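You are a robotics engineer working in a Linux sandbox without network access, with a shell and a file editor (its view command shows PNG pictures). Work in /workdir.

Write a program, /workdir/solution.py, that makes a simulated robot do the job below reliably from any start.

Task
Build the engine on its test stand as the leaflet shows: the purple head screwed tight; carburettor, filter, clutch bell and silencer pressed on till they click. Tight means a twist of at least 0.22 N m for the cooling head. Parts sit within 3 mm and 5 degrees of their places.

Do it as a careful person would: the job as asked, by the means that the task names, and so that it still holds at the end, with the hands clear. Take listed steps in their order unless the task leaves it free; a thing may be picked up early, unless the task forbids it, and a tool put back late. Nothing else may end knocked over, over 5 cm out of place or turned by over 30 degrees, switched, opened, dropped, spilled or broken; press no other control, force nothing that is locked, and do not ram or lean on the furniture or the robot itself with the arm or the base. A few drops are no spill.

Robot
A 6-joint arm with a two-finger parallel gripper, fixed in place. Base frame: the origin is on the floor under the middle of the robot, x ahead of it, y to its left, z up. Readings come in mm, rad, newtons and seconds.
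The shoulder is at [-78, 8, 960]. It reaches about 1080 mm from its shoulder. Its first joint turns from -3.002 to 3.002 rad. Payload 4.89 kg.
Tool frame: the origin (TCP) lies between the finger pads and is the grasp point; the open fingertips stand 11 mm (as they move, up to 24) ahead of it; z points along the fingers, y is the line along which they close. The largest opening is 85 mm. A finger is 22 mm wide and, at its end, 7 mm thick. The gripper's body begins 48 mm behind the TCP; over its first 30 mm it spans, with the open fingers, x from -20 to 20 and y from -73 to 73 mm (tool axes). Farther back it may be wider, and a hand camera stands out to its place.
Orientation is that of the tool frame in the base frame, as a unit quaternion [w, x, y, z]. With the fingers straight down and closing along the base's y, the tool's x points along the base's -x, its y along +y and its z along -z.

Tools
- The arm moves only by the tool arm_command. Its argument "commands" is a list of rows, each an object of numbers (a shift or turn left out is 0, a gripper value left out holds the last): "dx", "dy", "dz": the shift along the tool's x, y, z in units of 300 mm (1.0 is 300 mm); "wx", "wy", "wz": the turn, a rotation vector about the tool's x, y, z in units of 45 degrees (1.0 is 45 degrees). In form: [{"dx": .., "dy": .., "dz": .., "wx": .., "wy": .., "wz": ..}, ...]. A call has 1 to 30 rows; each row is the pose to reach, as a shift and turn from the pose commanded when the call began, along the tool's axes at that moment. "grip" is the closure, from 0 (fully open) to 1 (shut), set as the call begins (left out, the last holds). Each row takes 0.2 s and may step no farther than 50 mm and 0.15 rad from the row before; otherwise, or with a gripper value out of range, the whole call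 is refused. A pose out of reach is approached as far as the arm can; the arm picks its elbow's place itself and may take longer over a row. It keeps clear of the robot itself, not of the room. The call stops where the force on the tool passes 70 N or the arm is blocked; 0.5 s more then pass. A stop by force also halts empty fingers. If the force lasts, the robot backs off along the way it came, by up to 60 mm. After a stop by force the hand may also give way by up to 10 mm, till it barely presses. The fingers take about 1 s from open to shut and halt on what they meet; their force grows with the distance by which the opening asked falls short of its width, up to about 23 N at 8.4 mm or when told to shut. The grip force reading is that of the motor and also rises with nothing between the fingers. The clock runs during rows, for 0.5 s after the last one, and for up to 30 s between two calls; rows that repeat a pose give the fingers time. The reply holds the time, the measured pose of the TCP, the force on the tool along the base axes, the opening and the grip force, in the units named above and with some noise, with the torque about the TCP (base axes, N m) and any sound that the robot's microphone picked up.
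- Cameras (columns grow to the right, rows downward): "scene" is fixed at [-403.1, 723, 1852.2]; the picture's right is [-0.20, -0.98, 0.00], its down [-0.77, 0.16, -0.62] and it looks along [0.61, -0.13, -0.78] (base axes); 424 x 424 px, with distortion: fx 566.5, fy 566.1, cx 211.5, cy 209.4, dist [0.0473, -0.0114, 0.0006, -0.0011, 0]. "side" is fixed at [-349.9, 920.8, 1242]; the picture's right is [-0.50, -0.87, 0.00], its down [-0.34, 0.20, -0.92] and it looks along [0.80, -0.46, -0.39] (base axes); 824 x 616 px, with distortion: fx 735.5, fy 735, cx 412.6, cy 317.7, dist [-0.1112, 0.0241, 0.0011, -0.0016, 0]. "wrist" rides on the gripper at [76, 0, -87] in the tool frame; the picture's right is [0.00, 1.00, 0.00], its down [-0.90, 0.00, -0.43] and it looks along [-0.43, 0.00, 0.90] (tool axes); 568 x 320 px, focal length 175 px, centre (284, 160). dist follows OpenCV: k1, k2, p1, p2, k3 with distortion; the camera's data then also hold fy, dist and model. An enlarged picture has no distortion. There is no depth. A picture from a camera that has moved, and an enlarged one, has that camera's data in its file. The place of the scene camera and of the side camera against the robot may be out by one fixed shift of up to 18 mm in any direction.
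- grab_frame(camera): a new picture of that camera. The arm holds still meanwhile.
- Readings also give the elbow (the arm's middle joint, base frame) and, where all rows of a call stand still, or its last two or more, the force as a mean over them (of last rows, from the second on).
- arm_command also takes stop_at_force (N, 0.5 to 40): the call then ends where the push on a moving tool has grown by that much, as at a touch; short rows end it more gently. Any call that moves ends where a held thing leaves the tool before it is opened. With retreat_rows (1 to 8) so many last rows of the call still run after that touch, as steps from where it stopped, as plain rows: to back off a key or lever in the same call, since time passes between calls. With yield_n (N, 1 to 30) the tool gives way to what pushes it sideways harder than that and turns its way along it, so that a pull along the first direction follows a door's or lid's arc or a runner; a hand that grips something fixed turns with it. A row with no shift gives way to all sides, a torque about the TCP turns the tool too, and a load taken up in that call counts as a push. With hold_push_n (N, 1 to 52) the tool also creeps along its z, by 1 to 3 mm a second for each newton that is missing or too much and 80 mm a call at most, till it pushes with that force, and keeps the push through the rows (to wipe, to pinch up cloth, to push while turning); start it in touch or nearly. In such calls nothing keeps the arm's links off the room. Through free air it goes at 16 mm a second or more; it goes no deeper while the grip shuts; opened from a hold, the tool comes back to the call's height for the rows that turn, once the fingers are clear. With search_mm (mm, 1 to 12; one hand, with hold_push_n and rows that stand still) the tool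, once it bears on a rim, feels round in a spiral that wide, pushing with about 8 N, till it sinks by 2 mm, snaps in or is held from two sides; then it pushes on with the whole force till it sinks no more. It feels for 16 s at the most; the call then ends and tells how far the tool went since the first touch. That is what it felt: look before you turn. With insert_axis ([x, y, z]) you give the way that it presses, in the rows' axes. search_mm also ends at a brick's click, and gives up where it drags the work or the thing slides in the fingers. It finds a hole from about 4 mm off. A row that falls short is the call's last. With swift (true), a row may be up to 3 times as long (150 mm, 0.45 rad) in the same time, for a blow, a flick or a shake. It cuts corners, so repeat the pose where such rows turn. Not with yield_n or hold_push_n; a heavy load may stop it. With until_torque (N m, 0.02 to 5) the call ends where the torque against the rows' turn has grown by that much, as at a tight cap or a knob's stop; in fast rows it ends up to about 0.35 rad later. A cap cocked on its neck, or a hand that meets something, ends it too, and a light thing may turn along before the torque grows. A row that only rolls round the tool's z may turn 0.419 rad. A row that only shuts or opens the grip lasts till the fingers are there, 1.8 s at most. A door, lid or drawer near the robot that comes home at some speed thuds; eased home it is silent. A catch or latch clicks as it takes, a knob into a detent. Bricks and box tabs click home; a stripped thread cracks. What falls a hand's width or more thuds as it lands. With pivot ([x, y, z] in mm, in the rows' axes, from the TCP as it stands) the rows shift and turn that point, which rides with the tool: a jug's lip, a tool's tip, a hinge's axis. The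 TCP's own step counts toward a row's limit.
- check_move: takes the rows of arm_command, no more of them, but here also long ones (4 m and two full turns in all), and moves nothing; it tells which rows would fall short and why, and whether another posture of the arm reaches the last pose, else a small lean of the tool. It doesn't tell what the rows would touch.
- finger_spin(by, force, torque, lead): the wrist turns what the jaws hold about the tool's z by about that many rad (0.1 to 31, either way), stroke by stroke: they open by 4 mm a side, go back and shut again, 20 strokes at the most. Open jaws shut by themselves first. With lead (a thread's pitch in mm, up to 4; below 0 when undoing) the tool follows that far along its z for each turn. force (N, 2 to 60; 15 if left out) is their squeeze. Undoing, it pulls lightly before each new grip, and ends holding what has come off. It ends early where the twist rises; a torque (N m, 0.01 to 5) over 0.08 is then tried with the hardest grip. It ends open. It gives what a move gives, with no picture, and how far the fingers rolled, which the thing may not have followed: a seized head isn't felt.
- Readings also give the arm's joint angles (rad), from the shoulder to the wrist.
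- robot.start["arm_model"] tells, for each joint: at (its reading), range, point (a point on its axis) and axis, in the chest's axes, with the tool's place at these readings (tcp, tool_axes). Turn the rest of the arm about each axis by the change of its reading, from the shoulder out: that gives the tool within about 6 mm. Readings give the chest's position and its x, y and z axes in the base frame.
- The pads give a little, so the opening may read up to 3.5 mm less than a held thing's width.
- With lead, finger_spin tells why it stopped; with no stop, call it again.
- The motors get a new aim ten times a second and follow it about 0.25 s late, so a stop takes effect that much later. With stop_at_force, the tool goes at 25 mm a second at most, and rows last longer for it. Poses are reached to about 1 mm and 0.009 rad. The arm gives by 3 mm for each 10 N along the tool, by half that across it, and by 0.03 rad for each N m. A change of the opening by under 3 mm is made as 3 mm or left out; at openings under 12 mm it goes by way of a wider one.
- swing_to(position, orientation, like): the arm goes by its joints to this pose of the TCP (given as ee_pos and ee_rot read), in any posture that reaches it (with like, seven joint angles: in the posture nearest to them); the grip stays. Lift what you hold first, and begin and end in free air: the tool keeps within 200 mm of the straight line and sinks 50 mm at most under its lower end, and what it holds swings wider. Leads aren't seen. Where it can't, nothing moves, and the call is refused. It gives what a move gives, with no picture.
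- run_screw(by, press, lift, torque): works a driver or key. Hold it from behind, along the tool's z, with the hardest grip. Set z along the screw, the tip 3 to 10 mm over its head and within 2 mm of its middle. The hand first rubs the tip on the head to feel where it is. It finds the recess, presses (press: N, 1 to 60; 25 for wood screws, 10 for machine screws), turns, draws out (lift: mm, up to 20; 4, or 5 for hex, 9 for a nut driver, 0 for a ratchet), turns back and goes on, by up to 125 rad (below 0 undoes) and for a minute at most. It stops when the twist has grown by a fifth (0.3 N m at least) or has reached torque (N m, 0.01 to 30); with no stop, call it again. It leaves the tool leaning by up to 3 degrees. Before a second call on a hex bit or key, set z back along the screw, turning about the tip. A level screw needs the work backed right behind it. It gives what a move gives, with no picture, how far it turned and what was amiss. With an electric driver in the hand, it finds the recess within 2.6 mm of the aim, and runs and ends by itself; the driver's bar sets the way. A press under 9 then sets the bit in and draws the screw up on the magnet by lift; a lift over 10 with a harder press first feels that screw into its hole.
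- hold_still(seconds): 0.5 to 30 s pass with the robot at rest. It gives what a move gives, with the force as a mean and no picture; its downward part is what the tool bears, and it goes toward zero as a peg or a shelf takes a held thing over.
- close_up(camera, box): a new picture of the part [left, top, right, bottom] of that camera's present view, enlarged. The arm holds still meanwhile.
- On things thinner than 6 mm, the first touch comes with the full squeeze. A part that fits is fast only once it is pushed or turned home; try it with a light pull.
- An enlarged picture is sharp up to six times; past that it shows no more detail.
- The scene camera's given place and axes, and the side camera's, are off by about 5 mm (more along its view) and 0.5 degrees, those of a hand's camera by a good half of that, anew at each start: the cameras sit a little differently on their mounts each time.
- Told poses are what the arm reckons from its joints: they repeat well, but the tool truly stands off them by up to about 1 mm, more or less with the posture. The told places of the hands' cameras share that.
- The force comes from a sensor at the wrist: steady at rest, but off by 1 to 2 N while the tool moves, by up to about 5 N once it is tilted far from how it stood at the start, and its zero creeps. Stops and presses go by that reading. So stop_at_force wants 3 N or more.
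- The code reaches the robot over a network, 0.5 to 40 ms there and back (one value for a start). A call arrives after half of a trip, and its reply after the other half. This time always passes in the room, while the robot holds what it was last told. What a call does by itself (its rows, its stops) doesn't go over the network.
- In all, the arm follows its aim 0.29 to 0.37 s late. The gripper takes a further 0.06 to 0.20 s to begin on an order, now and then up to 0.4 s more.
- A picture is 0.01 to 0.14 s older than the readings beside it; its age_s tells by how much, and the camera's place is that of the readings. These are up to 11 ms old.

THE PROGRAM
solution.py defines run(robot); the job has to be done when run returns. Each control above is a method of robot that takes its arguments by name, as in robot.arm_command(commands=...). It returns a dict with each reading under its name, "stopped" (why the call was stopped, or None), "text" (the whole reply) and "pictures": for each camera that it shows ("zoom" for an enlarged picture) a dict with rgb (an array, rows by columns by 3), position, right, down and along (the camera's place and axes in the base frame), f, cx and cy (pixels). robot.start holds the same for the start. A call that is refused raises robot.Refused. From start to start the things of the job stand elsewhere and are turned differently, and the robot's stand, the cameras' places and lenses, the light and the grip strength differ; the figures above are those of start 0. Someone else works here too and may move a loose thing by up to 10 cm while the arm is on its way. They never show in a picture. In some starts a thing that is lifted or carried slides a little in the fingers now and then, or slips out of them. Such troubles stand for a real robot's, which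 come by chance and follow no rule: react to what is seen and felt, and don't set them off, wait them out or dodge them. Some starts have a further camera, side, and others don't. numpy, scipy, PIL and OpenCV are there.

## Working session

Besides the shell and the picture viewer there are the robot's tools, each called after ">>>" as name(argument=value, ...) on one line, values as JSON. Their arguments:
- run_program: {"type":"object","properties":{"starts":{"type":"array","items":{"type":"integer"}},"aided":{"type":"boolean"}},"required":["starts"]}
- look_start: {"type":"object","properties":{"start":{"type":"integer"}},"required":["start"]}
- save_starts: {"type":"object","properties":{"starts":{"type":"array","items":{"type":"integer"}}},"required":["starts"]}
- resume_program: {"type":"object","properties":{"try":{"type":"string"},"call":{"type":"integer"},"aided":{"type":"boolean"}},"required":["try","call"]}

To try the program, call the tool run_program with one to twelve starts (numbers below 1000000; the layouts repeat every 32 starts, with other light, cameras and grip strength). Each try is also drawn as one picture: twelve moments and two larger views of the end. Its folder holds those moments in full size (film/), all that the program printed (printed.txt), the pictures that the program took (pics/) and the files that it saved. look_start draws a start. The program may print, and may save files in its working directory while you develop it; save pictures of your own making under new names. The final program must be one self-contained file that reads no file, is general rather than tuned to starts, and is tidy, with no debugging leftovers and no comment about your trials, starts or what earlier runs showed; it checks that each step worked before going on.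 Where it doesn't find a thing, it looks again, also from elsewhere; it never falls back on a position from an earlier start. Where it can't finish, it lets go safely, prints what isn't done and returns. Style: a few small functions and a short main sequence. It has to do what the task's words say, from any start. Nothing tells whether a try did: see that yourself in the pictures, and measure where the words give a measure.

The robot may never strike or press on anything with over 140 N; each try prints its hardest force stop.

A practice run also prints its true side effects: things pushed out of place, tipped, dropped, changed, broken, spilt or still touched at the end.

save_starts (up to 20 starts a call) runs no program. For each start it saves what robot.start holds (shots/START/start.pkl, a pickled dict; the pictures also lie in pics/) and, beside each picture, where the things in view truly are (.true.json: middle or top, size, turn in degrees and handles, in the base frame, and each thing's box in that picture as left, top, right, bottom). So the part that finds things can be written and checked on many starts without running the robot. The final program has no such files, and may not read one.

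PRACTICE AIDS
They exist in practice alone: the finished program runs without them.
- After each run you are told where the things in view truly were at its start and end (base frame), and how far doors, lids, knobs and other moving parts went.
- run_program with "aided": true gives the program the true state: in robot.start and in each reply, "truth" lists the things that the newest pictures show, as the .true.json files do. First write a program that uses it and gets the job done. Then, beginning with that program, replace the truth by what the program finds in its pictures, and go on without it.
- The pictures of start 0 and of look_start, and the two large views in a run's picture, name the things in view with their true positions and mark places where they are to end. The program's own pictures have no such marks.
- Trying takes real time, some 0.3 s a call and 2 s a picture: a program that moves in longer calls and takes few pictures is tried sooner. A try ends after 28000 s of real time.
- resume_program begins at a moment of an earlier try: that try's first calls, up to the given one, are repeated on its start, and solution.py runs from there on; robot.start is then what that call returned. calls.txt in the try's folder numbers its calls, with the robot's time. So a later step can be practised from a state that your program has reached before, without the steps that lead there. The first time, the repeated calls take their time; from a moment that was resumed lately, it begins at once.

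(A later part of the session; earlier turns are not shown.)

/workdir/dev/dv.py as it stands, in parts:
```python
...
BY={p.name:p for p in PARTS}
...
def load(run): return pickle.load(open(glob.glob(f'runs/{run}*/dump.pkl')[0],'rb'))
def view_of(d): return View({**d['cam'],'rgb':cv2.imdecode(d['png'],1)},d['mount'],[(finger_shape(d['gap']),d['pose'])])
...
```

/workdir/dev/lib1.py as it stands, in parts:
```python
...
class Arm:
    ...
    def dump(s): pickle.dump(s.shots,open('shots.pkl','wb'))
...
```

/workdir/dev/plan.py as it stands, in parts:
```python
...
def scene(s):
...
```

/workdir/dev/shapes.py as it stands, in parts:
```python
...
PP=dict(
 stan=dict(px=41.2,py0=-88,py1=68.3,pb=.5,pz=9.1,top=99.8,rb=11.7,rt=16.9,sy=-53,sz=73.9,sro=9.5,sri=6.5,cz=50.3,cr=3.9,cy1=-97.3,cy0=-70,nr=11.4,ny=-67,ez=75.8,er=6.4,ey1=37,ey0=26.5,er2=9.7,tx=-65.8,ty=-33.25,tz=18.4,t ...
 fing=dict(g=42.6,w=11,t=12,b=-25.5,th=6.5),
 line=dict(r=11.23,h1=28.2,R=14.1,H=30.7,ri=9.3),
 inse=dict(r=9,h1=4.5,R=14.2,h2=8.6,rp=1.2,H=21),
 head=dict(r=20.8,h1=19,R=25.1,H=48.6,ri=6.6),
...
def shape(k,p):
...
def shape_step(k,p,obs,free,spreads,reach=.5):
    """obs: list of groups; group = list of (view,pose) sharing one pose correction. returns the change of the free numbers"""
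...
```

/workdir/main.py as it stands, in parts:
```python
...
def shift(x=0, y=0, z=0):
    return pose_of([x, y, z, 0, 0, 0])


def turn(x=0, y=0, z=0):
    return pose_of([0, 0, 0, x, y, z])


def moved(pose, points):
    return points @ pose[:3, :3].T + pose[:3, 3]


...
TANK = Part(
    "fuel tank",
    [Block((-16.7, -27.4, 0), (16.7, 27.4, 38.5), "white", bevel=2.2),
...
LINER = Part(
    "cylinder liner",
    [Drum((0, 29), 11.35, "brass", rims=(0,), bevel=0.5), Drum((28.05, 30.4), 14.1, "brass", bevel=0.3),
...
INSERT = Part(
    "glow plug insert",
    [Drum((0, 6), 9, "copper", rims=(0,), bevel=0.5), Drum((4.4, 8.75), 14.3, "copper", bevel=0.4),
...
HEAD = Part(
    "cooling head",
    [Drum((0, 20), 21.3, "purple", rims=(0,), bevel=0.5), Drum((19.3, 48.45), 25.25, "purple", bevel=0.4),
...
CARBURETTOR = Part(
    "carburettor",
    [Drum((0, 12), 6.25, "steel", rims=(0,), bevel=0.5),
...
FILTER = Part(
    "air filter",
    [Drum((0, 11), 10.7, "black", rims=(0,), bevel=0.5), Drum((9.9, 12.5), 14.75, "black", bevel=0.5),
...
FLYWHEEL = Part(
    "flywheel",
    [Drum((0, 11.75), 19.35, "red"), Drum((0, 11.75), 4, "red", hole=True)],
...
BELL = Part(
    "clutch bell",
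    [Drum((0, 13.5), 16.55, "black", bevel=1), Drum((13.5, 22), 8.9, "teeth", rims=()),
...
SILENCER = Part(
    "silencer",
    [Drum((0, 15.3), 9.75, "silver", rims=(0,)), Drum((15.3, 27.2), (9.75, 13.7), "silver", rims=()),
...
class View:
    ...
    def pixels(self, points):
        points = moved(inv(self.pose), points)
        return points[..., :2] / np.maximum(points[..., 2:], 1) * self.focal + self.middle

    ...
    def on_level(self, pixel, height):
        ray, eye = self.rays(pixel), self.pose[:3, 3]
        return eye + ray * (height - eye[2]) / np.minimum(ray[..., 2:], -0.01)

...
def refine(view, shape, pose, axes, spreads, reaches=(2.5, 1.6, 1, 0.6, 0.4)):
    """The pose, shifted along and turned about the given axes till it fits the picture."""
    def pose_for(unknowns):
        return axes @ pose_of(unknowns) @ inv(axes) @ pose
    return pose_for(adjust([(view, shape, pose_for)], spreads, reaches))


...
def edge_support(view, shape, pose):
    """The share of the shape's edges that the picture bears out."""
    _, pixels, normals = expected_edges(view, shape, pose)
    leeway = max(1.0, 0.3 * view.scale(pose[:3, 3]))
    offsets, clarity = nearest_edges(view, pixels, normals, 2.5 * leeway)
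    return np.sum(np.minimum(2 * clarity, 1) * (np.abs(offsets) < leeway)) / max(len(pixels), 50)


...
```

```bash
cd /workdir && cat src/e_job.py
```

```text
# ---------------------------------------------------------------- finding things

class Bench:
    """What is known of the work: the stand's pose, and those of loose and fitted parts."""

    def __init__(self):
        self.stand, self.loose, self.fitted = None, {}, []
        self.upset = set()      # parts that may have fallen over
        self.bare = []          # points with nothing but wood around them

    @property
    def height(self):
        return self.stand[2, 3]

    def point(self, x, y, z):
        return moved(self.stand, np.array([x, y, z]))

    def bodies(self, but=None):
        return [(STAND.shape, self.stand),
                *((part.shape, self.stand @ part.seat) for part in self.fitted if part is not but),
                *((part.shape, pose) for part, pose in self.loose.items() if part is not but)]

    def within(self, point):
        """Whether the point lies on the part of the bench that the arm can work on."""
        x, y, _ = moved(inv(self.stand), point)
        return -330 < x < 220 and -470 < y < 340

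    def room(self, shape, pose, but=None):
        """About how many mm, up to 12, the shape keeps clear of the bench and all on it."""
        points = moved(pose, crease_points(shape))
        near = [(solid, moved(inv(at), points)) for body, at in self.bodies(but)
                for solid in body if not solid.hole]
        for margin in (12, 8, 4, 1) if points[:, 2].min() > self.height + 1 else ():
            if not any(solid.contains(local, -margin).any() for solid, local in near):
                return margin
        return 0

    def detect(self, view, part, point):
        return detect(view, part, part.rests if part in self.upset else part.rests[:1], point, self.height)


def find_stand(arm):
    """The stand's rough pose, sought from above the place that the scene camera is aimed at."""
    scene = View(arm.robot.start["pictures"]["scene"])
    centre = scene.on_level(scene.middle, BENCH_GUESS + 10)
    for aside in (0, 150, -80):
        vantage = shift(*centre) @ turn(z=bearing(centre)) @ shift(-40, aside, 320) @ DOWN
        arm.move(arm.within_reach(vantage))
        for point in islice(islands(arm.overview(), centre, 170), 6):
            score, pose = detect(arm.look(point, 160), STAND, STAND.rests, point, BENCH_GUESS)
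            if score > 0.4:
                return pose
    raise Trouble("the test stand was not found")


def calibrate(arm, stand):
    """Finds how the hand's camera truly sits and returns the stand's pose, from six views of it."""
    views = []
    for x, y, way, lean in ((-20, -40, -90, 0), (-20, 10, -60, 35), (-45, -10, 0, 35),
                            (20, -10, 0, 0), (-20, -40, 60, 35), (-20, 30, 90, 0)):
        arm.move(arm.within_reach(stand @ shift(x, y, 180) @ turn(z=way) @ turn(y=-lean) @ DOWN), settle=3)
        views.append(arm.look(moved(stand, np.array([-15, -10, 35])), 90))

    def seen_from(i):
        camera = views[i].pose
        return lambda u: (camera @ inv(camera @ pose_of(u[:6])) @ stand
                          @ pose_of(u[6:12] + u[12 + 6 * i:18 + 6 * i]))
    sightings = [(view, STAND.shape, seen_from(i)) for i, view in enumerate(views)]
    mount, place, joint_play = (3, 3, 5, 0.3, 0.3, 0.3), (8, 8, 8, 0, 0, 2), (0.4,) * 3 + (0.03,) * 3
    found = adjust(sightings, mount + place + joint_play * len(views), (12, 9, 6, 4, 2.5, 1.5, 1, 0.6, 0.5))
    if np.median([edge_support(view, shape, pose_for(found)) for view, shape, pose_for in sightings]) < 0.55:
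        raise Trouble("the views of the test stand do not agree")
    arm.mount = arm.mount @ pose_of(found[:6])
    return stand @ pose_of(found[6:12])


def bare_places(view, bench):
    """Points on the near half of the bench, those with the plainest wood around them first."""
    def clutter(point):
        pixels = view.grid(point, 50)
        tints = sample(view.tint, pixels)
        return contrast(tints).max() + np.mean(1 - likeness(tints, "wood") * view.shows(pixels))
    return sorted((bench.point(x, y, 0) for x in range(-220, -120, 30) for y in range(-210, 180, 30)),
                  key=clutter)


def survey(arm, bench, wanted):
    """Notes where the loose parts lie, looking from further places until the wanted one is seen."""
    bench.loose, bench.bare = {}, []
    scores = {part: 0.25 for part in PARTS if part not in bench.fitted}
    for x, y, z, way in ((-130, -20, 330, 0), (-70, 150, 280, -40), (-70, -170, 280, 40), (-220, 0, 280, 0)):
        arm.travel(arm.within_reach(bench.stand @ shift(x, y, z) @ turn(z=way) @ DOWN), bench.height + 200)
        arm.open_to(85)
        overview = arm.overview()
        bench.bare = bench.bare or bare_places(overview, bench)
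        for point in filter(bench.within, islands(overview, bench.point(0, -50, 15), 75)):
            if in_sight(point[None], overview.pose[:3, 3], overview.obstacles + bench.bodies()):
                view = arm.look(point, 70, bench.bodies())
                score, pose, part = max(((*bench.detect(view, part, point), part) for part in scores), key=first)
                if score > scores[part]:
                    scores[part], bench.loose[part] = score, pose
        if scores[wanted] > 0.38:
            break
    if wanted not in bench.loose:
        bench.upset.add(wanted)
        raise Trouble("it was not found")


def look_again(arm, bench, part):
    """Updates the pose of a loose part from where the hand is now."""
    centre = moved(bench.loose.pop(part), part.centre)
    score, pose = bench.detect(arm.look(centre, 1.3 * part.radius + 10, bench.bodies()), part, centre)
    if score < 0.22:
        raise Trouble("it is no longer where it was seen")
    bench.loose[part] = pose


def see_in_hand(arm):
    """The held part's pose in the tool's frame, as the camera sees it."""
    part, before = arm.hold.part, arm.pose @ arm.hold.seen
    view = arm.look(moved(before, part.centre), part.radius + 8)
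    pads = arm.pose @ shift(z=fingertip(arm.gap) - arm.hold.grip.past)
    trials = []
    for swing in (0, -10, 10, -22, 22):
        pose = pads @ turn(y=swing) @ inv(pads) @ before
        slide = best_slide(view, part.shape, pose, 10)[0] / view.scale(moved(pose, part.centre))
        for start in [shift(*view.pose[:3, 1] * slide[1]) @ pose] + [pose] * (swing == 0):
            fit = refine(view, part.shape, start, pads, (2, 0.3, 2, 0.3, 3, 0.5))
            trials.append((edge_support(view, part.shape, fit) - 0.01 * min(distance(fit, before), 8), fit))
    support, pose = max(trials, key=first)
    if support < 0.25:
        raise Trouble("it cannot be made out between the fingers")
    return inv(arm.pose) @ pose


def check_hold(arm):
    """Allows for any slide of the held part since it was last looked at."""
    hold, seen = arm.hold, see_in_hand(arm)
    change = vector_of(inv(hold.seen) @ seen)
    if norm(change[:3]) > 1.2 or norm(change[3:]) > 2.5:
        hold.pose, hold.seen = seen @ inv(hold.seen) @ hold.pose, seen


def sight_stand(arm, bench, held):
    """The stand's pose as seen from the arm's present posture."""
    view = arm.look(bench.point(-10, -15, 30), 80, [*bench.bodies()[1:], held])
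    pose = refine(view, STAND.shape, bench.stand, bench.stand, (1, 1, 0.3, 0, 0, 0))
    return pose if edge_support(view, STAND.shape, pose) > 0.6 else bench.stand


def is_seated(arm, bench, part):
    """Whether the camera sees the part at its place."""
    seat = sight_stand(arm, bench, (part.shape, bench.stand @ part.seat)) @ part.seat
    view = arm.look(moved(seat, part.centre), part.radius + 8, bench.bodies(part))
    pose = refine(view, part.shape, seat, seat, (0.2, 0.2, 3, 0.5, 0.5, 3))
    error = vector_of(inv(seat) @ pose)
    return edge_support(view, part.shape, pose) > 0.3 and norm(error[:3]) < 2.5 and norm(error[3:]) < 4.5


# ---------------------------------------------------------------- handling parts

def ease_of(arm, bench, part, grip, tool):
    """How well the hand can stand at this pose to take or leave the part; None if it cannot."""
    tilt = angle_between(tool[:3, 2], DOWN[:3, 2])
    if tilt < 63 and abs(tool[2, 1]) < 0.27 and arm.reaches(shift(z=45) @ tool):
        room = bench.room(hand_shape(grip.width + PLAY), tool, part)
        spare, twist = arm.posture(tool)
        if room:
            return room + min(spare, 30) / 15 - tilt / 10 - 15 * abs(tool[2, 1]) - abs(twist) / 45


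def choose_grip(arm, bench, part):
    """The easiest grip that the part can be fitted in, else one to set it down better with."""
    for grips in (part.grips, part.other_grips):
        options = []
        for grip, twin in product(grips, part.twins):
            tool = bench.loose[part] @ twin @ grip.pose
            ease = ease_of(arm, bench, part, grip, tool)
            if ease is not None and grip in part.grips:
                options.append((ease - 1.5 * grips.index(grip), grip, tool))
            elif ease is not None:
                options += [(ease + merit, grip, tool)
                            for merit, _ in ways_down(arm, bench, part, grip, inv(grip.pose))]
        if options:
            return max(options, key=first)[1:]
    del bench.loose[part]
    raise Trouble("the hand cannot get at it")


def ways_down(arm, bench, part, grip, held):
    """(merit, pose of the tool) for each way to leave a part held thus at a bare place."""
    place = bench.bare[0]
    for (rank, rest), twin in product(enumerate(part.rests), spins(180)):
        pose = shift(z=rest.height) @ rest.attitude @ twin @ shift(*-part.centre)
        tool = pose @ inv(held)
        tool = shift(*place) @ turn(z=bearing(place) + 120 - bearing(tool[:, 1])) @ tool
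        ease = ease_of(arm, bench, part, grip, tool)
        if ease is not None:
            yield ease - 20 * rank, tool


def reach_for(arm, bench, part):
    """Brings the open hand over the part; returns the grip and the tool's pose for it."""
    if part not in bench.loose:
        survey(arm, bench, part)
    for _ in range(3):
        grip, planned = choose_grip(arm, bench, part)
        arm.open_to(grip.width + PLAY)
        arm.travel(shift(z=45) @ planned, bench.height + 190)
        look_again(arm, bench, part)
        tool = min((bench.loose[part] @ twin @ grip.pose for twin in part.twins),
                   key=lambda tool: distance(tool, planned))
        if distance(tool, planned) < 12 and ease_of(arm, bench, part, grip, tool) is not None:
            return grip, tool
    raise Trouble("it does not stay in one place")


def pick(arm, bench, part):
    grip, tool = reach_for(arm, bench, part)
    arm.move(shift(z=30) @ tool, settle=0)
    arm.move(tool, pace=4, settle=1, stop_at_force=6)
    arm.open_to(0)
    del bench.loose[part]
    if abs(arm.gap - grip.width) > 3:
        arm.open_to(grip.width + PLAY)
        raise Trouble("the fingers did not close on it")
    x, _, z = moved(inv(arm.pose), tool[:3, 3])
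    held = shift(x, 0, z) @ inv(grip.pose)
    arm.hold = Hold(part, grip, held, held)
    arm.hold.seen = see_in_hand(arm)
    bench.upset.add(part)


def carry(arm, bench, tool):
    """Takes the held part across the bench, no higher than it has to go."""
    hand, hold, way = hand_shape(arm.gap), arm.hold, vector_of(inv(arm.aim) @ tool)
    path = [arm.aim @ pose_of(share * way) for share in np.linspace(0, 1, 24)]
    for height in bench.height + np.arange(110, 230, 15):
        poses = [placed(pose, [*pose[:2, 3], height]) for pose in path]
        if height >= tool[2, 3] and all(
                min(bench.room(hand, pose), bench.room(hold.part.shape, pose @ hold.pose)) >= 8 for pose in poses):
            break
    arm.travel(tool, height)


def let_go(arm, grip):
    arm.ease()
    arm.hold = None
    arm.open_to(grip.width + PLAY)
    arm.move(arm.aim @ shift(z=-45), pace=20)


def set_down(arm, bench):
    """Stands the held part on a bare place of the bench."""
    hold = arm.hold
    ways = [*ways_down(arm, bench, hold.part, hold.grip, hold.pose)]
    if not ways:
        raise Trouble("there is no way to set it down")
    tool = max(ways, key=first)[1]
    carry(arm, bench, shift(z=15) @ tool)
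    arm.slide(shift(z=-6) @ tool, 1.5, stop_at_force=4)
    bench.loose[hold.part] = arm.pose @ hold.pose
    let_go(arm, hold.grip)


def take(arm, bench, part):
    """Gets the part into a grip that it can be fitted in, setting it down in between if need be."""
    for _ in range(4):
        pick(arm, bench, part)
        if arm.hold.grip in part.grips:
            return
        set_down(arm, bench)
    raise Trouble("it cannot be brought into a fit grip")


# ---------------------------------------------------------------- fitting

def way_left(arm, seat):
    """How far the held part still is from its seat, along its axis."""
    return (inv(seat) @ arm.pose @ arm.hold.pose)[2, 3]


def line_up(arm, goal):
    """Brings the held part to the goal, as nearly as the arm's steps allow."""
    arm.move(goal @ inv(arm.hold.pose), pace=10)
    for _ in range(2):
        error = goal[:3, :2] @ (inv(goal) @ arm.pose @ arm.hold.pose)[:2, 3]
        if norm(error) > 0.5:
            arm.move(shift(*-error) @ arm.aim)


def advance(arm, seat):
    """Goes on toward the seat until something is felt."""
    arm.slide(shift(*-seat[:3, 2] * (way_left(arm, seat) + 3)) @ arm.aim, 2, stop_at_force=5)


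def feel_in(arm, part, seat):
    """Puts a round part in or on, feeling for the opening if it bears on the rim."""
    entered = part.depth + 1.3 if part.joint == "thread" else max(part.depth / 2, part.depth - 5)
    line_up(arm, seat @ shift(z=part.depth + part.standoff - 8))
    advance(arm, seat)
    for search in ({}, {"search_mm": 3}):
        if way_left(arm, seat) > entered:
            arm.push(-seat[:3, 2], 7, 4, **search)
    arm.ease()
    if 5 < way_left(arm, seat) < entered:
        advance(arm, seat)
    return way_left(arm, seat) < min(entered, 8)


def set_in_tray(arm, part, seat):
    """Dips a corner of the tank into the tray, slides it against two walls and levels it."""
    corner, tilt = shift(*part.shape[0].low), turn(3.5, -5.5)
    arm.move(seat @ shift(4, 4, part.depth + 2) @ corner @ tilt @ inv(arm.hold.pose @ corner), pace=10)
    for axis, then in ((2, 0.7), (0, 0), (1, 0)):
        arm.slide(shift(*-9 * seat[:3, axis]) @ arm.aim, 0.4, stop_at_force=4)
        arm.aim = shift(*then * seat[:3, axis]) @ arm.aim
    pivot = arm.hold.pose @ corner
    arm.slide(shift(*seat[:3, :3] @ [-0.5, -0.5, 0]) @ arm.aim @ pivot @ inv(pivot @ tilt), 0.7, stop_at_force=20)
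    arm.push(-seat[:3, 2], 12, 6)
    return way_left(arm, seat) < 3


def press_home(arm, seat):
    for force in (20, 26, 32):
        arm.push(-seat[:3, 2], force, 8)
        if any("snap" in sound or "click" in sound for sound in arm.sounds):
            return
    raise Trouble("it did not click")


def screw_tight(arm):
    for _ in range(4):
        reply = arm.read(arm.robot.finger_spin(by=25, force=30, torque=0.35, lead=1.2))
        if "torque asked for" in str(reply["stopped"]):
            return
    raise Trouble("it did not get tight")


def fit_part(arm, bench, part):
    take(arm, bench, part)
    arm.sounds.clear()
    hold, offered = arm.hold, bench.stand @ part.seat @ shift(z=part.depth + part.standoff)
    carry(arm, bench, offered @ inv(hold.pose))
    for _ in range(4):
        check_hold(arm)
        seat = sight_stand(arm, bench, (part.shape, arm.pose @ hold.pose)) @ part.seat
        if (set_in_tray if part is TANK else feel_in)(arm, part, seat):
            break
        arm.move(offered @ inv(hold.pose), pace=5)
    else:
        raise Trouble("it does not go into its place")
    if part.joint == "click":
        press_home(arm, seat)
    if part.joint == "thread":
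        screw_tight(arm)
    let_go(arm, hold.grip)
    if not is_seated(arm, bench, part):
        print("NOT SEATED", part.name)
    bench.fitted.append(part)


def run(robot):
    arm, bench = Arm(robot), Bench()
    try:
        bench.stand = calibrate(arm, find_stand(arm))
        for part in PARTS:
            for attempt in range(4):
                try:
                    fit_part(arm, bench, part)
                    break
                except Trouble as trouble:
                    print(f"{part.name}: {trouble}")
                    if attempt == 3 or arm.hold:
                        raise
    except (Trouble, robot.Refused) as trouble:
        print(f"Stopped: {trouble}. Not done:", ", ".join(p.name for p in PARTS if p not in bench.fitted))
```

```bash
cd /workdir && cat dev/hooks.py dev/ed.py dev/dv.py dev/shapes.py dev/refit.py dev/pr.sh dev/st.py dev/dd.py
```

```text
# ======== dev logging (not part of the program)
import time as _time, pickle as _pickle, traceback as _tb
_LOG=[None]; _ST={'n':0,'t':0,'dump':[]}
def _log(*a):
    if _LOG[0]: print(f"[{_ST['n']}|{_ST['t']:.0f}]",*a,file=_LOG[0],flush=True)
def _f(v,d=1): return '('+' '.join(f'{x:.{d}f}' for x in np.ravel(v))+')'
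class _Proxy:
    def __init__(s,r): s._r=r; s.start=r.start; s.Refused=r.Refused
    def __getattr__(s,n):
        f=getattr(s._r,n)
        def g(**k):
            r=f(**k); _ST['n']+=1; _ST['t']=r.get('t',_ST['t'])
            for t in r.get('truth') or []:
                T=_ST.setdefault('truth',{}); o=T.get(t['name']); T[t['name']]=t; h=_ST['arm'].hold
                if o and t['name'] in [p.name for p in PARTS] and norm(np.subtract(o['centre'],t['centre']))>5 and not(h and h.part.name==t['name']) and not _ST.get('quiet'): _log('MOVED',t['name'],_f(o['centre'],0),_f(t['centre'],0))
            if n not in('close_up','grab_frame','check_move'):
                ex='|'.join(l for l in r['text'].split('\n') if not l.startswith(('t:','ee_','ft_','wrist_t','finger_gap','grip_force','joint','elbow','chest','mean')))
                o={a:b for a,b in k.items() if a not in('commands','insert_axis')}
                _log('   .' if not(ex or 'hold_push_n' in o) else '   !',n[:3],len(k.get('commands',[])),o or '',_f(r['ee_pos']),'F',_f(r['ft_force']),'g',r['finger_gap'],r['grip_force'],ex)
            if n=='close_up': _ST['pic']=r['pictures']['zoom']
            return r
        return g
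def _wrap(name,post):
    f=globals()[name]
    def g(*a,**k):
        r=f(*a,**k); post(r,*a); return r
    globals()[name]=g
def _keep(kind,arm,**k): _ST['dump'].append(dict(kind=kind,n=_ST['n'],pose=arm.pose,gap=arm.gap,mount=arm.mount,cam={a:b for a,b in _ST['pic'].items() if a!='rgb'},png=cv2.imencode('.png',_ST['pic']['rgb'])[1],**k))
_wrap('edge_support',lambda r,*a:_ST.setdefault('es',[]).append(r))
def _es(n=1): return f"{max(_ST['es'][-n:]):.2f}"
def _de(r,v,th,rests,pt,h):
    if r[0]>.17: _log('  detect',th.name,f'{r[0]:.2f}',_f(moved(r[1],th.centre)),'ax',_f(r[1][:3,2],2),'yaw %.1f'%bearing(r[1][:,1]))
    if r[0]>.17 or _ST.get('near'): _keep('detect',_ST['arm'],part=th.name,point=pt,height=h,res=r,rests=len(rests))
_wrap('detect',_de)
_init=Arm.__init__
def _i(s,r): _init(s,r); _ST['arm']=s
Arm.__init__=_i
_la=look_again
def look_again(*a):
    _ST['near']=True
    try: return _la(*a)
    finally: _ST['near']=False
_wrap('calibrate',lambda r,arm,s:_log('CAL',_f(vector_of(arm.mount),2),_f(vector_of(r)),'rough off',_f(vector_of(inv(r)@s)),_f(_ST['es'][-6:],2)))
_wrap('pick',lambda r,arm,b,p,*a:_log('PICK',p.name,'gap',arm.gap,'post',_f(arm.posture(arm.pose),0),'spin',arm.hold.grip.spin,'lean',arm.hold.grip.lean,'roll %.0f'%np.degrees(arm.pose[2,1])))
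def _ch(r,arm,*a):
    h=arm.hold; P=shift(z=fingertip(arm.gap)-h.grip.past); _log(' HOLD' if h.seen is not h.pose else ' HOLD0',h.part.name,_f(vector_of(inv(P)@r@inv(h.seen)@P)),_es(6),'gap',arm.gap,_tr(h.part.name,arm.pose,moved(h.pose,h.part.centre))); _keep('hold',arm,part=h.part.name,grip=vars(h.grip),hold=h.pose,seen=h.seen,res=r)
_wrap('see_in_hand',_ch)
_wrap('sight_stand',lambda r,arm,b,*a:_log('  sight',_f(_ST['ref'][:3]),_es()))
for _n in('feel_in','set_in_tray'): _wrap(_n,lambda r,arm,p,seat:_log(' IN',p.name,r,_f(vector_of(inv(seat)@arm.pose@arm.hold.pose))))
_wrap('advance',lambda r,arm,seat:_log('  adv',_f(vector_of(inv(seat)@arm.pose@arm.hold.pose))))
_wrap('refine',lambda r,v,s,p,*a:_ST.__setitem__('ref',vector_of(inv(p)@r)))
def _se(r,arm,b,p): _log(' SEATED',p.name,r,_f(_ST['ref']),_es(),_tr(p.name,b.stand@p.seat,p.centre)); _keep('seated',arm,part=p.name,stand=b.stand,fitted=[q.name for q in b.fitted])
_wrap('is_seated',_se)
_is=is_seated
def is_seated(*a):
    _ST['quiet']=True
    try: return _is(*a)
    finally: _ST['quiet']=False
def _tr(name,frame,ref):
    t=_ST.get('truth',{}).get(name)
    return 'true '+_f(moved(inv(frame),np.array(t['centre']))-ref) if t else ''
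_run=run
def run(robot):
    import builtins
    _LOG[0]=open('log.txt','w'); t=_time.time()
    globals()['print']=lambda *a,**k:builtins.print(*a,**k) if k else (_log('SAY',*a),builtins.print(f"[{_ST['n']}]",*a))
    try: _run(_Proxy(robot))
    except Exception: _log(_tb.format_exc()); raise
    finally: _log('END real %.0f cpu %.0f'%(_time.time()-t,_time.process_time())); _pickle.dump(_ST['dump'],open('dump.pkl','wb'))
def sub(f,a,b):
    f=F.get(f,f);s=open(f).read(); assert s.count(a)==1,(f,a,s.count(a)); open(f,'w').write(s.replace(a,b))
def cut(f,a,z,b):
    f=F.get(f,f);s=open(f).read(); i=s.index(a); j=s.index(z,i+1) if z else len(s); open(f,'w').write(s[:i]+b+s[j:])
F=dict(a='src/a_geom.py',b='src/b_things.py',c='src/c_vision.py',d='src/d_arm.py',e='src/e_job.py',h='dev/hooks.py')
import sys;sys.path.insert(0,'.')
from main import *
import pickle,glob
np.set_printoptions(suppress=True,linewidth=200)
BY={p.name:p for p in PARTS}
def overlay(view,sh,pose,scale=1,crop=None,flip=True):
    _,px,n=expected_edges(view,sh,pose);off,cl=nearest_edges(view,px,n,3)
    im=cv2.resize(np.clip(view.rgb,0,255).astype(np.uint8),None,fx=scale,fy=scale,interpolation=cv2.INTER_CUBIC if scale>1 else cv2.INTER_AREA)
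    for p,o,c in zip(px,off,cl): cv2.circle(im,tuple(np.round(((p+.5)*scale-.5)*8).astype(int)),5,(0,255,0) if c>.2 and abs(o)<1.2 else (255,0,0),-1,cv2.LINE_AA,3)
    if crop:
        m=((px.min(0)+px.max(0))/2*scale) if len(px) else view.size/2*scale;im=cv2.getRectSubPix(im,crop,(float(int(m[0]))+.5,float(int(m[1]))+.5))
    return np.ascontiguousarray(im[::-1,::-1]) if flip else im
def label(im,t):
    im=np.ascontiguousarray(im);cv2.putText(im,t,(3,13),0,.42,(0,0,0),3,cv2.LINE_AA);cv2.putText(im,t,(3,13),0,.42,(255,255,0),1,cv2.LINE_AA);return im
def sheet(ims,n,name='v/m.png'):
    ims=list(ims);ims+=[ims[0]*0]*(-len(ims)%n)
    cv2.imwrite(name,np.vstack([np.hstack(ims[i:i+n]) for i in range(0,len(ims),n)])[...,::-1])
def load(run): return pickle.load(open(glob.glob(f'runs/{run}*/dump.pkl')[0],'rb'))
def view_of(d): return View({**d['cam'],'rgb':cv2.imdecode(d['png'],1)},d['mount'],[(finger_shape(d['gap']),d['pose'])])
if __name__=='__main__':
    ims=[]
    for run in sys.argv[2:]:
      for d in load(run):
        if d['kind']=='hold' and (sys.argv[1]=='all' or sys.argv[1] in d['part']):
            ims.append(label(overlay(view_of(d),BY[d['part']].shape,d['pose']@d['res'],1,(360,320)),f"{run} {d['n']}"))
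    sheet(ims,min(len(ims),4))
import json,re
def file_view(run,n):
    j=json.load(open(f'runs/{run}/pics/{n:03d}_zoom.json'));j['rgb']=cv2.imread(f'runs/{run}/pics/{n:03d}_zoom.png')[...,::-1]
    m=re.search(r'CAL \((.*?)\) \((.*?)\)',open(f'runs/{run}/log.txt').read())
    return View(j,pose_of(np.array(m[1].split(),float))),pose_of(np.array(m[2].split(),float))
# parametrised shapes, for fitting their numbers
exec(open('src/a_geom.py').read()); exec(open('src/c_vision.py').read())
np.set_printoptions(suppress=True,linewidth=200)
def along_y(z): return shift(z=z)@turn(x=-90)
PP=dict(
 stan=dict(px=41.2,py0=-88,py1=68.3,pb=.5,pz=9.1,top=99.8,rb=11.7,rt=16.9,sy=-53,sz=73.9,sro=9.5,sri=6.5,cz=50.3,cr=3.9,cy1=-97.3,cy0=-70,nr=11.4,ny=-67,ez=75.8,er=6.4,ey1=37,ey0=26.5,er2=9.7,tx=-65.8,ty=-33.25,tz=18.4,tox=21,toy=31.9,tix=17.1,tiy=27.9,lx0=-38.3,lx1=-29.2,ly0=1.9,ly1=51.3),
 fing=dict(g=42.6,w=11,t=12,b=-25.5,th=6.5),
 line=dict(r=11.23,h1=28.2,R=14.1,H=30.7,ri=9.3),
 inse=dict(r=9,h1=4.5,R=14.2,h2=8.6,rp=1.2,H=21),
 head=dict(r=20.8,h1=19,R=25.1,H=48.6,ri=6.6),
 carb=dict(r=6.3,h1=10.5,bx=8.9,by=11,h2=26,rn=6.7,H=35.6,kz=18,kr=3.3,ky=16.8),
 filt=dict(r=10.5,h1=9.8,R=14.8,h2=12.6,ry=14.1,h3=33.2,H=35.4),
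 tank=dict(x=16.9,y=27.7,h=38.6,r=10.5,H=44.2),
 flyw=dict(R=19.45,H=11.7,ri=4.05),
 bell=dict(R=16.8,h=13.8,rg=8.9,H=21.6,ri=4),
 sile=dict(r=9.78,h1=15.4,h2=27.2,R=13.65,h3=77.6,h4=93.3,r4=6,rp=3.9,H=103.6))
def shape(k,p):
    class P: pass
    g=P();g.__dict__=p
    if k=='stan': return [Block((-g.px,g.py0,g.pb),(g.px,g.py1,g.pz),'slate',bevel=1),Block((-90,-68,0),(-39,2,g.pz+.3),'slate',edged=False),
      Block((g.lx0,g.ly0,g.pz-1),(g.lx1,g.ly1,g.pz),'white'),Block((-26,-16,8),(26,16,49),'slate',edged=False),
      Drum((-20,20),19,'steel',place=along_y(50),edged=False),Drum((50,86),20,'steel',edged=False),
      Drum((80,g.top),g.rt,'steel',bevel=1.5),Drum((g.ny,-10),g.nr,'steel',bevel=1.5,place=along_y(g.cz)),Drum((g.cy1,-60),g.cr,'steel',bevel=1,place=along_y(g.cz)),
      Drum((55,g.sz),g.sro,'steel',rims=(1,),bevel=1,place=shift(y=g.sy)),Drum((10,g.ey0),g.er2,'steel',bevel=.8,place=along_y(g.ez)),Drum((20,g.ey1),g.er,'black',bevel=.8,place=along_y(g.ez)),
      Block((g.tx-g.tox,g.ty-g.toy,g.pz),(g.tx+g.tox,g.ty+g.toy,g.tz),'white',bevel=.5),Block((g.tx-g.tix,g.ty-g.tiy,g.pz),(g.tx+g.tix,g.ty+g.tiy,g.tz),'white',hole=True),
      Drum((68,g.top),g.rb,'steel',rims=(1,),hole=True),Drum((63,g.sz),g.sri,'steel',rims=(1,),hole=True,place=shift(y=g.sy))]
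    if k=='fing': return [Block((-g.w,g.g,g.b),(g.w,g.g+g.th,g.t),'black',place=turn(z=a)) for a in(0,180)]+[Block((-13,g.g+2,-60),(13,g.g+25,g.b+3),'black',place=turn(z=a),edged=False) for a in(0,180)]
    if k=='line': return [Drum((0,g.h1+1),g.r,'brass',rims=(0,),bevel=.5),Drum((g.h1,g.H),g.R,'brass',bevel=.3),Drum((0,g.H),g.ri,'brass',hole=True)]
    if k=='inse': return [Drum((0,6),g.r,'copper',rims=(0,),bevel=.5),Drum((g.h1,g.h2),g.R,'copper',bevel=.4),Drum((8,15),4.3,'steel',edged=False),Drum((14,g.H),g.rp,'steel',rims=(1,))]
    if k=='head': return [Drum((0,g.h1+1),g.r,'purple',rims=(0,),bevel=.5),Drum((g.h1,g.H),g.R,'purple',bevel=.4),Drum((0,g.H),g.ri,'purple',rims=(1,),hole=True)]
    if k=='carb': return [Drum((0,12),g.r,'steel',rims=(0,),bevel=.5),Drum((-g.ky,g.ky),g.kr,'brass',bevel=.5,place=shift(z=g.kz)@turn(y=90)),Block((-g.by,-g.bx,g.h1),(g.by,g.bx,g.h2),'black',bevel=1.8),Drum((24,g.H),g.rn,'black',rims=(1,),bevel=1)]
    if k=='filt': return [Drum((0,11),g.r,'black',rims=(0,),bevel=.5),Drum((g.h1,g.h2),g.R,'black',bevel=.5),Drum((g.h2,g.h3),g.ry,'yellow'),Drum((g.h3,g.H),g.R,'black',bevel=.5)]
    if k=='tank': return [Block((-g.x,-g.y,0),(g.x,g.y,g.h),'white',bevel=2.2),Drum((g.h,g.H),g.r,'green',bevel=.6)]
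    if k=='flyw': return [Drum((0,g.H),g.R,'red'),Drum((0,g.H),g.ri,'red',hole=True)]
    if k=='bell': return [Drum((0,g.h),g.R,'black',bevel=1),Drum((g.h,g.H),g.rg,'steel',edged=False),Drum((0,g.H),g.ri,'black',hole=True)]
    if k=='sile': return [Drum((0,g.h1),g.r,'steel',rims=(0,)),Drum((g.h1,g.h2),(g.r,g.R),'steel',rims=()),Drum((g.h2,g.h3),g.R,'steel',rims=()),Drum((g.h3,g.h4),(g.R,g.r4),'steel',rims=(1,)),Drum((g.h4,g.H),g.rp,'steel',rims=(1,))]
def overlay(view,sh,pose,scale=1,crop=None):
    _,px,n=expected_edges(view,sh,pose);off,cl=nearest_edges(view,px,n,3)
    im=cv2.resize(np.clip(view.rgb,0,255).astype(np.uint8),None,fx=scale,fy=scale,interpolation=cv2.INTER_CUBIC if scale>1 else cv2.INTER_AREA)
    for p,o,c in zip(px,off,cl): cv2.circle(im,tuple(np.round(((p+.5)*scale-.5)*8).astype(int)),5,(0,255,0) if c>.2 and abs(o)<1.2 else (255,0,0),-1,cv2.LINE_AA,3)
    if crop:
        m=((px.min(0)+px.max(0))/2*scale) if len(px) else view.size/2*scale;im=cv2.getRectSubPix(im,crop,(float(int(m[0]))+.5,float(int(m[1]))+.5))
    return im[::-1,::-1]
def sheet(ims,n,name='v/m.png'):
    ims=list(ims);ims+=[ims[0]*0]*(-len(ims)%n)
    cv2.imwrite(name,np.vstack([np.hstack(ims[i:i+n]) for i in range(0,len(ims),n)])[...,::-1])
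def shape_step(k,p,obs,free,spreads,reach=.5):
    """obs: list of groups; group = list of (view,pose) sharing one pose correction. returns the change of the free numbers"""
    from scipy.spatial import cKDTree
    sh=shape(k,p);alt=[shape(k,{**p,n:p[n]+.02}) for n in free];H=np.eye(len(free))/.5**2*20;b=np.zeros(len(free))
    for (v,pose,spread) in obs:
        pts,px,nr=expected_edges(v,sh,pose);span=max(1.5,reach*v.scale(pose[:3,3]));off,cl=nearest_edges(v,px,nr,span);eye=moved(inv(pose),v.pose[:3,3]);J=[]
        for a in alt:
            q,t=map(np.vstack,zip(*[s.outline(eye) for s in a if s.edged]));i=cKDTree(q).query(pts)[1];d=q[i]-pts;d-=t[i]*(d*t[i]).sum(1,keepdims=True);d[norm(d,axis=1)>.05]=0
            J.append(((v.pixels(moved(pose,pts+d))-px)*nr).sum(1)/.02)
        C=shift(*pose[:3,3]);K=[((v.pixels(moved(C@pose_of(e)@inv(C)@pose,pts))-px)*nr).sum(1)/.01 for e in .01*np.eye(6)]
        J=np.array(J).T;K=np.array(K).T;w=cl/(1+(off/(.5*span))**2)**2/span**2
        A=K.T*w@K+np.diag(np.array(spread,float)**-2);B=J.T*w@K
        H+=J.T*w@J-B@np.linalg.solve(A,B.T);b+=J.T*w@off-B@np.linalg.solve(A,K.T*w@off)
    return np.linalg.solve(H,b)
from dv import *
import main
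src=open('dev/shapes.py').read();exec(src[src.index('def along_y'):src.index('def overlay')]);exec(src[src.index('def shape_step'):])
def cal_views(run):
    out=[]
    for f in sorted(glob.glob(f'runs/{run}/pics/*_zoom.json'))[:25]:
        v,st=file_view(run,int(f.split('/')[-1][:3]))
        if v.told[2,3]<1030: out.append(v)
    return out[:6],st
def cal(views,stand,sh):
    def sf(i):
        c=views[i].told
        return lambda u:c@inv(c@m0@pose_of(u[:6]))@stand@pose_of(u[6:12]+u[12+6*i:18+6*i])
    m0=inv(views[0].told)@views[0].pose
    for v in views: v.pose=v.told
    sg=[(v,sh,sf(i)) for i,v in enumerate(views)]
    u=adjust(sg,(3,3,5,.3,.3,.3,8,8,.01,0,0,2)+((.4,)*3+(.03,)*3)*6,(2,1,.6,.5))
    m=m0@pose_of(u[:6]);es=np.mean([edge_support(v,sh,f(u)) for v,_,f in sg])
    for v in views: v.pose=v.told@m
    return m,stand@pose_of(u[6:12]),[stand@pose_of(u[6:12]+u[12+6*i:18+6*i]) for i in range(6)],es,u[12:].reshape(6,6)[:,:3]
if __name__=='__main__':
  runs=[f'012_start{s}' for s in (1,2,3,4,5,6,7,29)];V={r:list(cal_views(r)) for r in runs}
  for r in runs: V[r][1][2,3]=740
  p=dict(PP['stan'])
  for k in p:
    if k not in('pb','pz','top','sz','cz','ez','tz'): p[k]*=1.018
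  p.update(sy=-54,tx=-67,ty=-34,pz=8.2,tz=17.8,pb=0)
  for it in range(4):
    obs=[];M={};O=[]
    for r in runs:
        m,st,ps,es,o=cal(*V[r],shape('stan',p));V[r][1]=st;M[r]=(m,st);O.append(o)
        obs+=[(v,q,(.3,.3,.3,.02,.02,.02)) for v,q in zip(V[r][0],ps)]
        if it==3: print(r,vector_of(m).round(2),vector_of(st).round(1),round(es,2))
    free=[k for k in p if k not in('sy','tx','ty')]
    for j in range(2):
      for k,d in zip(free,shape_step('stan',p,obs,free,None,.9 if it<2 else .6)): p[k]+=d
  print({k:round(float(v),2) for k,v in p.items()});print(np.mean(O,0).round(2).tolist())
  pickle.dump((p,M),open('dev/cal4.pkl','wb'))
sed -e 's/the force on the tool changed by as much as was asked/FORCE/; s/; the commanded pose[^|]*//; s/stopped in row/@/; s/out of reach, approached as far as the arm can/OOR/; s/  */ /g; s/the tool went since the first touch/went/; s/mean force/mF/' "$@"
import sys,re,glob,numpy as np,collections
np.set_printoptions(suppress=True,linewidth=200,precision=1)
tag=sys.argv[1];D=collections.defaultdict(list)
for r in sys.argv[2:]:
  for f in sorted(glob.glob(f'runs/{r}*/log.txt')):
    for l in open(f):
        m=re.search(rf' {tag} ([a-z ]+?) (?:True |False )?\((.*?)\) ?([\d.]+)?(?:.*true \((.*?)\))?',l)
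        if m: D[m[1]].append((np.array(m[2].split(),float),float(m[3] or 0),np.array((m[4] or 'nan nan nan').split(),float)))
for k,v in D.items():
    a,s,t=map(np.array,zip(*v));print(f'{k[-8:]:8}',len(a),'med',np.median(a,0),'dev',np.abs(a-np.median(a,0)).max(0),f's {s.min():.2f}/{np.median(s):.2f}','true',np.nanmedian(t,0),np.nanmax(np.abs(t-np.nanmedian(t,0)),0))
from dv import *
# run:part:from:to ...
ims=[]
for a in sys.argv[1:]:
    run,part,lo,hi=a.split(':')
    for d in load(run):
        if part in d['part'] and int(lo)<=d['n']<=int(hi) and d['kind']!='seated' and d['part'] in BY:
            p=d['pose']@d['res'] if d['kind']=='hold' else d['res'][1]
            if p is None: p=shift(*d['point'])
            ims.append(label(overlay(view_of(d),BY[d['part']].shape,p,.8,(280,250)),f"{run[4:]} {d['n']} {d['kind'][0]} {d['part'][-5:]} "+(f"{d['res'][0]:.2f}" if d['kind']=='detect' else '')))
sheet(ims[:20],min(len(ims),5))
```

```bash
cd /workdir && export OMP_NUM_THREADS=1 && cat > dev/refit2.py <<'EOF'
from refit import *
p0,M=pickle.load(open('dev/cal4.pkl','rb'))
print({k:round(float(v),2) for k,v in p0.items()})
KEY={'fuel tank':'tank','cylinder liner':'line','glow plug insert':'inse','cooling head':'head','carburettor':'carb','air filter':'filt','flywheel':'flyw','clutch bell':'bell','silencer':'sile'}
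D={r:load(r+'/../'+r) if False else pickle.load(open(f'runs/{r}/dump.pkl','rb')) for r in M}
for name,k in KEY.items():
    part=BY[name];obs=[]
    for r,(m,st) in M.items():
        ds=[d for d in D[r] if d['kind']=='detect' and d['part']==name and d['res'][0]>.42 and d['rests']==1]
        for d in ds:
            old=view_of(d); d=dict(d,mount=m); v=view_of(d)
            c=moved(d['res'][1],part.centre)
            if norm(c-v.pose[:3,3])>260: continue
            c2=v.on_level(old.pixels(c),740+part.rests[0].height*1.0)
            pose=shift(*(c2-c))@d['res'][1]
            if k=='carb': pose=pose@turn(z=90)
            obs.append([v,pose])
    p=dict(PP[k]);lying=k in('flyw','bell','sile')
    for it in range(4):
        sh=shape(k,p)
        for o in obs: o[1]=refine(o[0],sh,o[1],shift(*o[1][:3,3]),(3,3,0,0,0,5),(1,.6,.4))
        free=list(p)
        for n,d in zip(free,shape_step(k,p,[(v,q,(3,3,.001,.001,.001,3)) for v,q in obs],free,None,.7 if it<2 else .5)): p[n]+=d
    print(k,len(obs),{a:round(float(b),2) for a,b in p.items()},'es %.2f'%np.mean([edge_support(v,shape(k,p),q) for v,q in obs]))
EOF
cd dev && cd .. && PYTHONPATH=dev python3 dev/refit2.py; python3 - <<'EOF'
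import json,glob
f=sorted(glob.glob('/workdir/shots/*/pics/*scene.true.json'))[0]
j=json.load(open(f))
for t in (j if isinstance(j,list) else j.get('things',j)): print({k:t[k] for k in t if k in('name','centre','size','top','turn')})
EOF
```

```text
{'name': 'cylinder liner', 'centre': [303.0, 527.0, 755.0], 'size': [28.0, 28.0, 31.0]}
{'name': 'glow plug insert', 'centre': [493.0, 441.0, 751.0], 'size': [29.0, 29.0, 21.0]}
{'name': 'flywheel', 'centre': [573.0, 424.0, 763.0], 'size': [39.0, 39.0, 12.0]}
{'name': 'fuel tank', 'centre': [334.0, 628.0, 762.0], 'size': [56.0, 34.0, 44.0]}
{'name': 'cooling head', 'centre': [191.0, 703.0, 764.0], 'size': [50.0, 50.0, 49.0]}
{'name': 'carburettor', 'centre': [275.0, 723.0, 758.0], 'size': [18.0, 34.0, 36.0]}
{'name': 'air filter', 'centre': [190.0, 585.0, 758.0], 'size': [30.0, 30.0, 36.0]}
{'name': 'silencer', 'centre': [313.0, 769.0, 757.0], 'size': [27.0, 27.0, 104.0]}
{'name': 'clutch bell', 'centre': [644.0, 487.0, 760.0], 'size': [34.0, 34.0, 22.0]}
{'name': 'rod eye', 'centre': [-28.0, 856.0, 765.0], 'size': [14.0, 14.0, 30.0]}
{'name': 'spring retainer', 'centre': [25.0, 894.0, 754.0], 'size': [31.0, 31.0, 9.0]}Traceback (most recent call last):
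  File "/workdir/dev/refit2.py", line 1, in <module>
    from refit import *
  File "/workdir/dev/refit.py", line 1, in <module>
    from dv import *
  File "/workdir/dev/dv.py", line 2, in <module>
    from main import *
  File "/workdir/main.py", line 11, in <module>
    import cv2
ModuleNotFoundError: No module named 'cv2'
```

```bash
cd /workdir && export OMP_NUM_THREADS=1 && time python3 dev/refit2.py
```

```text
{'px': 41.94, 'py0': -89.96, 'py1': 69.73, 'pb': 0.25, 'pz': 8.04, 'top': 99.75, 'rb': 11.75, 'rt': 17.3, 'sy': -54.0, 'sz': 73.75, 'sro': 9.53, 'sri': 6.33, 'cz': 50.0, 'cr': 3.97, 'cy1': -99.09, 'cy0': -71.26, 'nr': 11.61, 'ny': -68.04, 'ez': 75.79, 'er': 6.38, 'ey1': 37.73, 'ey0': 27.07, 'er2': 9.92, 'tx': -67.0, 'ty': -34.0, 'tz': 17.69, 'tox': 21.47, 'toy': 32.51, 'tix': 17.4, 'tiy': 28.41, 'lx0': -39.08, 'lx1': -29.75, 'ly0': 1.74, 'ly1': 52.12}
tank 8 {'x': 16.9, 'y': 27.45, 'h': 38.63, 'r': 10.76, 'H': 43.98} es 0.81
line 8 {'r': 11.39, 'h1': 28.21, 'R': 14.2, 'H': 30.62, 'ri': 9.43} es 0.69
inse 7 {'r': 9.0, 'h1': 4.7, 'R': 14.18, 'h2': 8.47, 'rp': 1.22, 'H': 20.92} es 0.77
head 7 {'r': 20.8, 'h1': 19.13, 'R': 25.5, 'H': 48.53, 'ri': 6.76} es 0.67
carb 7 {'r': 6.21, 'h1': 10.5, 'bx': 8.85, 'by': 10.84, 'h2': 26.04, 'rn': 6.94, 'H': 35.31, 'kz': 18.24, 'kr': 3.43, 'ky': 16.92} es 0.76
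filt 7 {'r': 10.61, 'h1': 9.72, 'R': 15.0, 'h2': 12.58, 'ry': 14.45, 'h3': 33.52, 'H': 35.32} es 0.71
flyw 7 {'R': 19.79, 'H': 11.81, 'ri': 4.14} es 0.91
bell 7 {'R': 16.94, 'h': 13.26, 'rg': 8.9, 'H': 21.81, 'ri': 4.04} es 0.96
sile 5 {'r': 10.08, 'h1': 15.34, 'h2': 27.15, 'R': 13.97, 'h3': 77.69, 'h4': 93.31, 'r4': 6.15, 'rp': 3.84, 'H': 103.76} es 0.76
real	0m25.352s
user	0m24.994s
sys	0m0.207s
```

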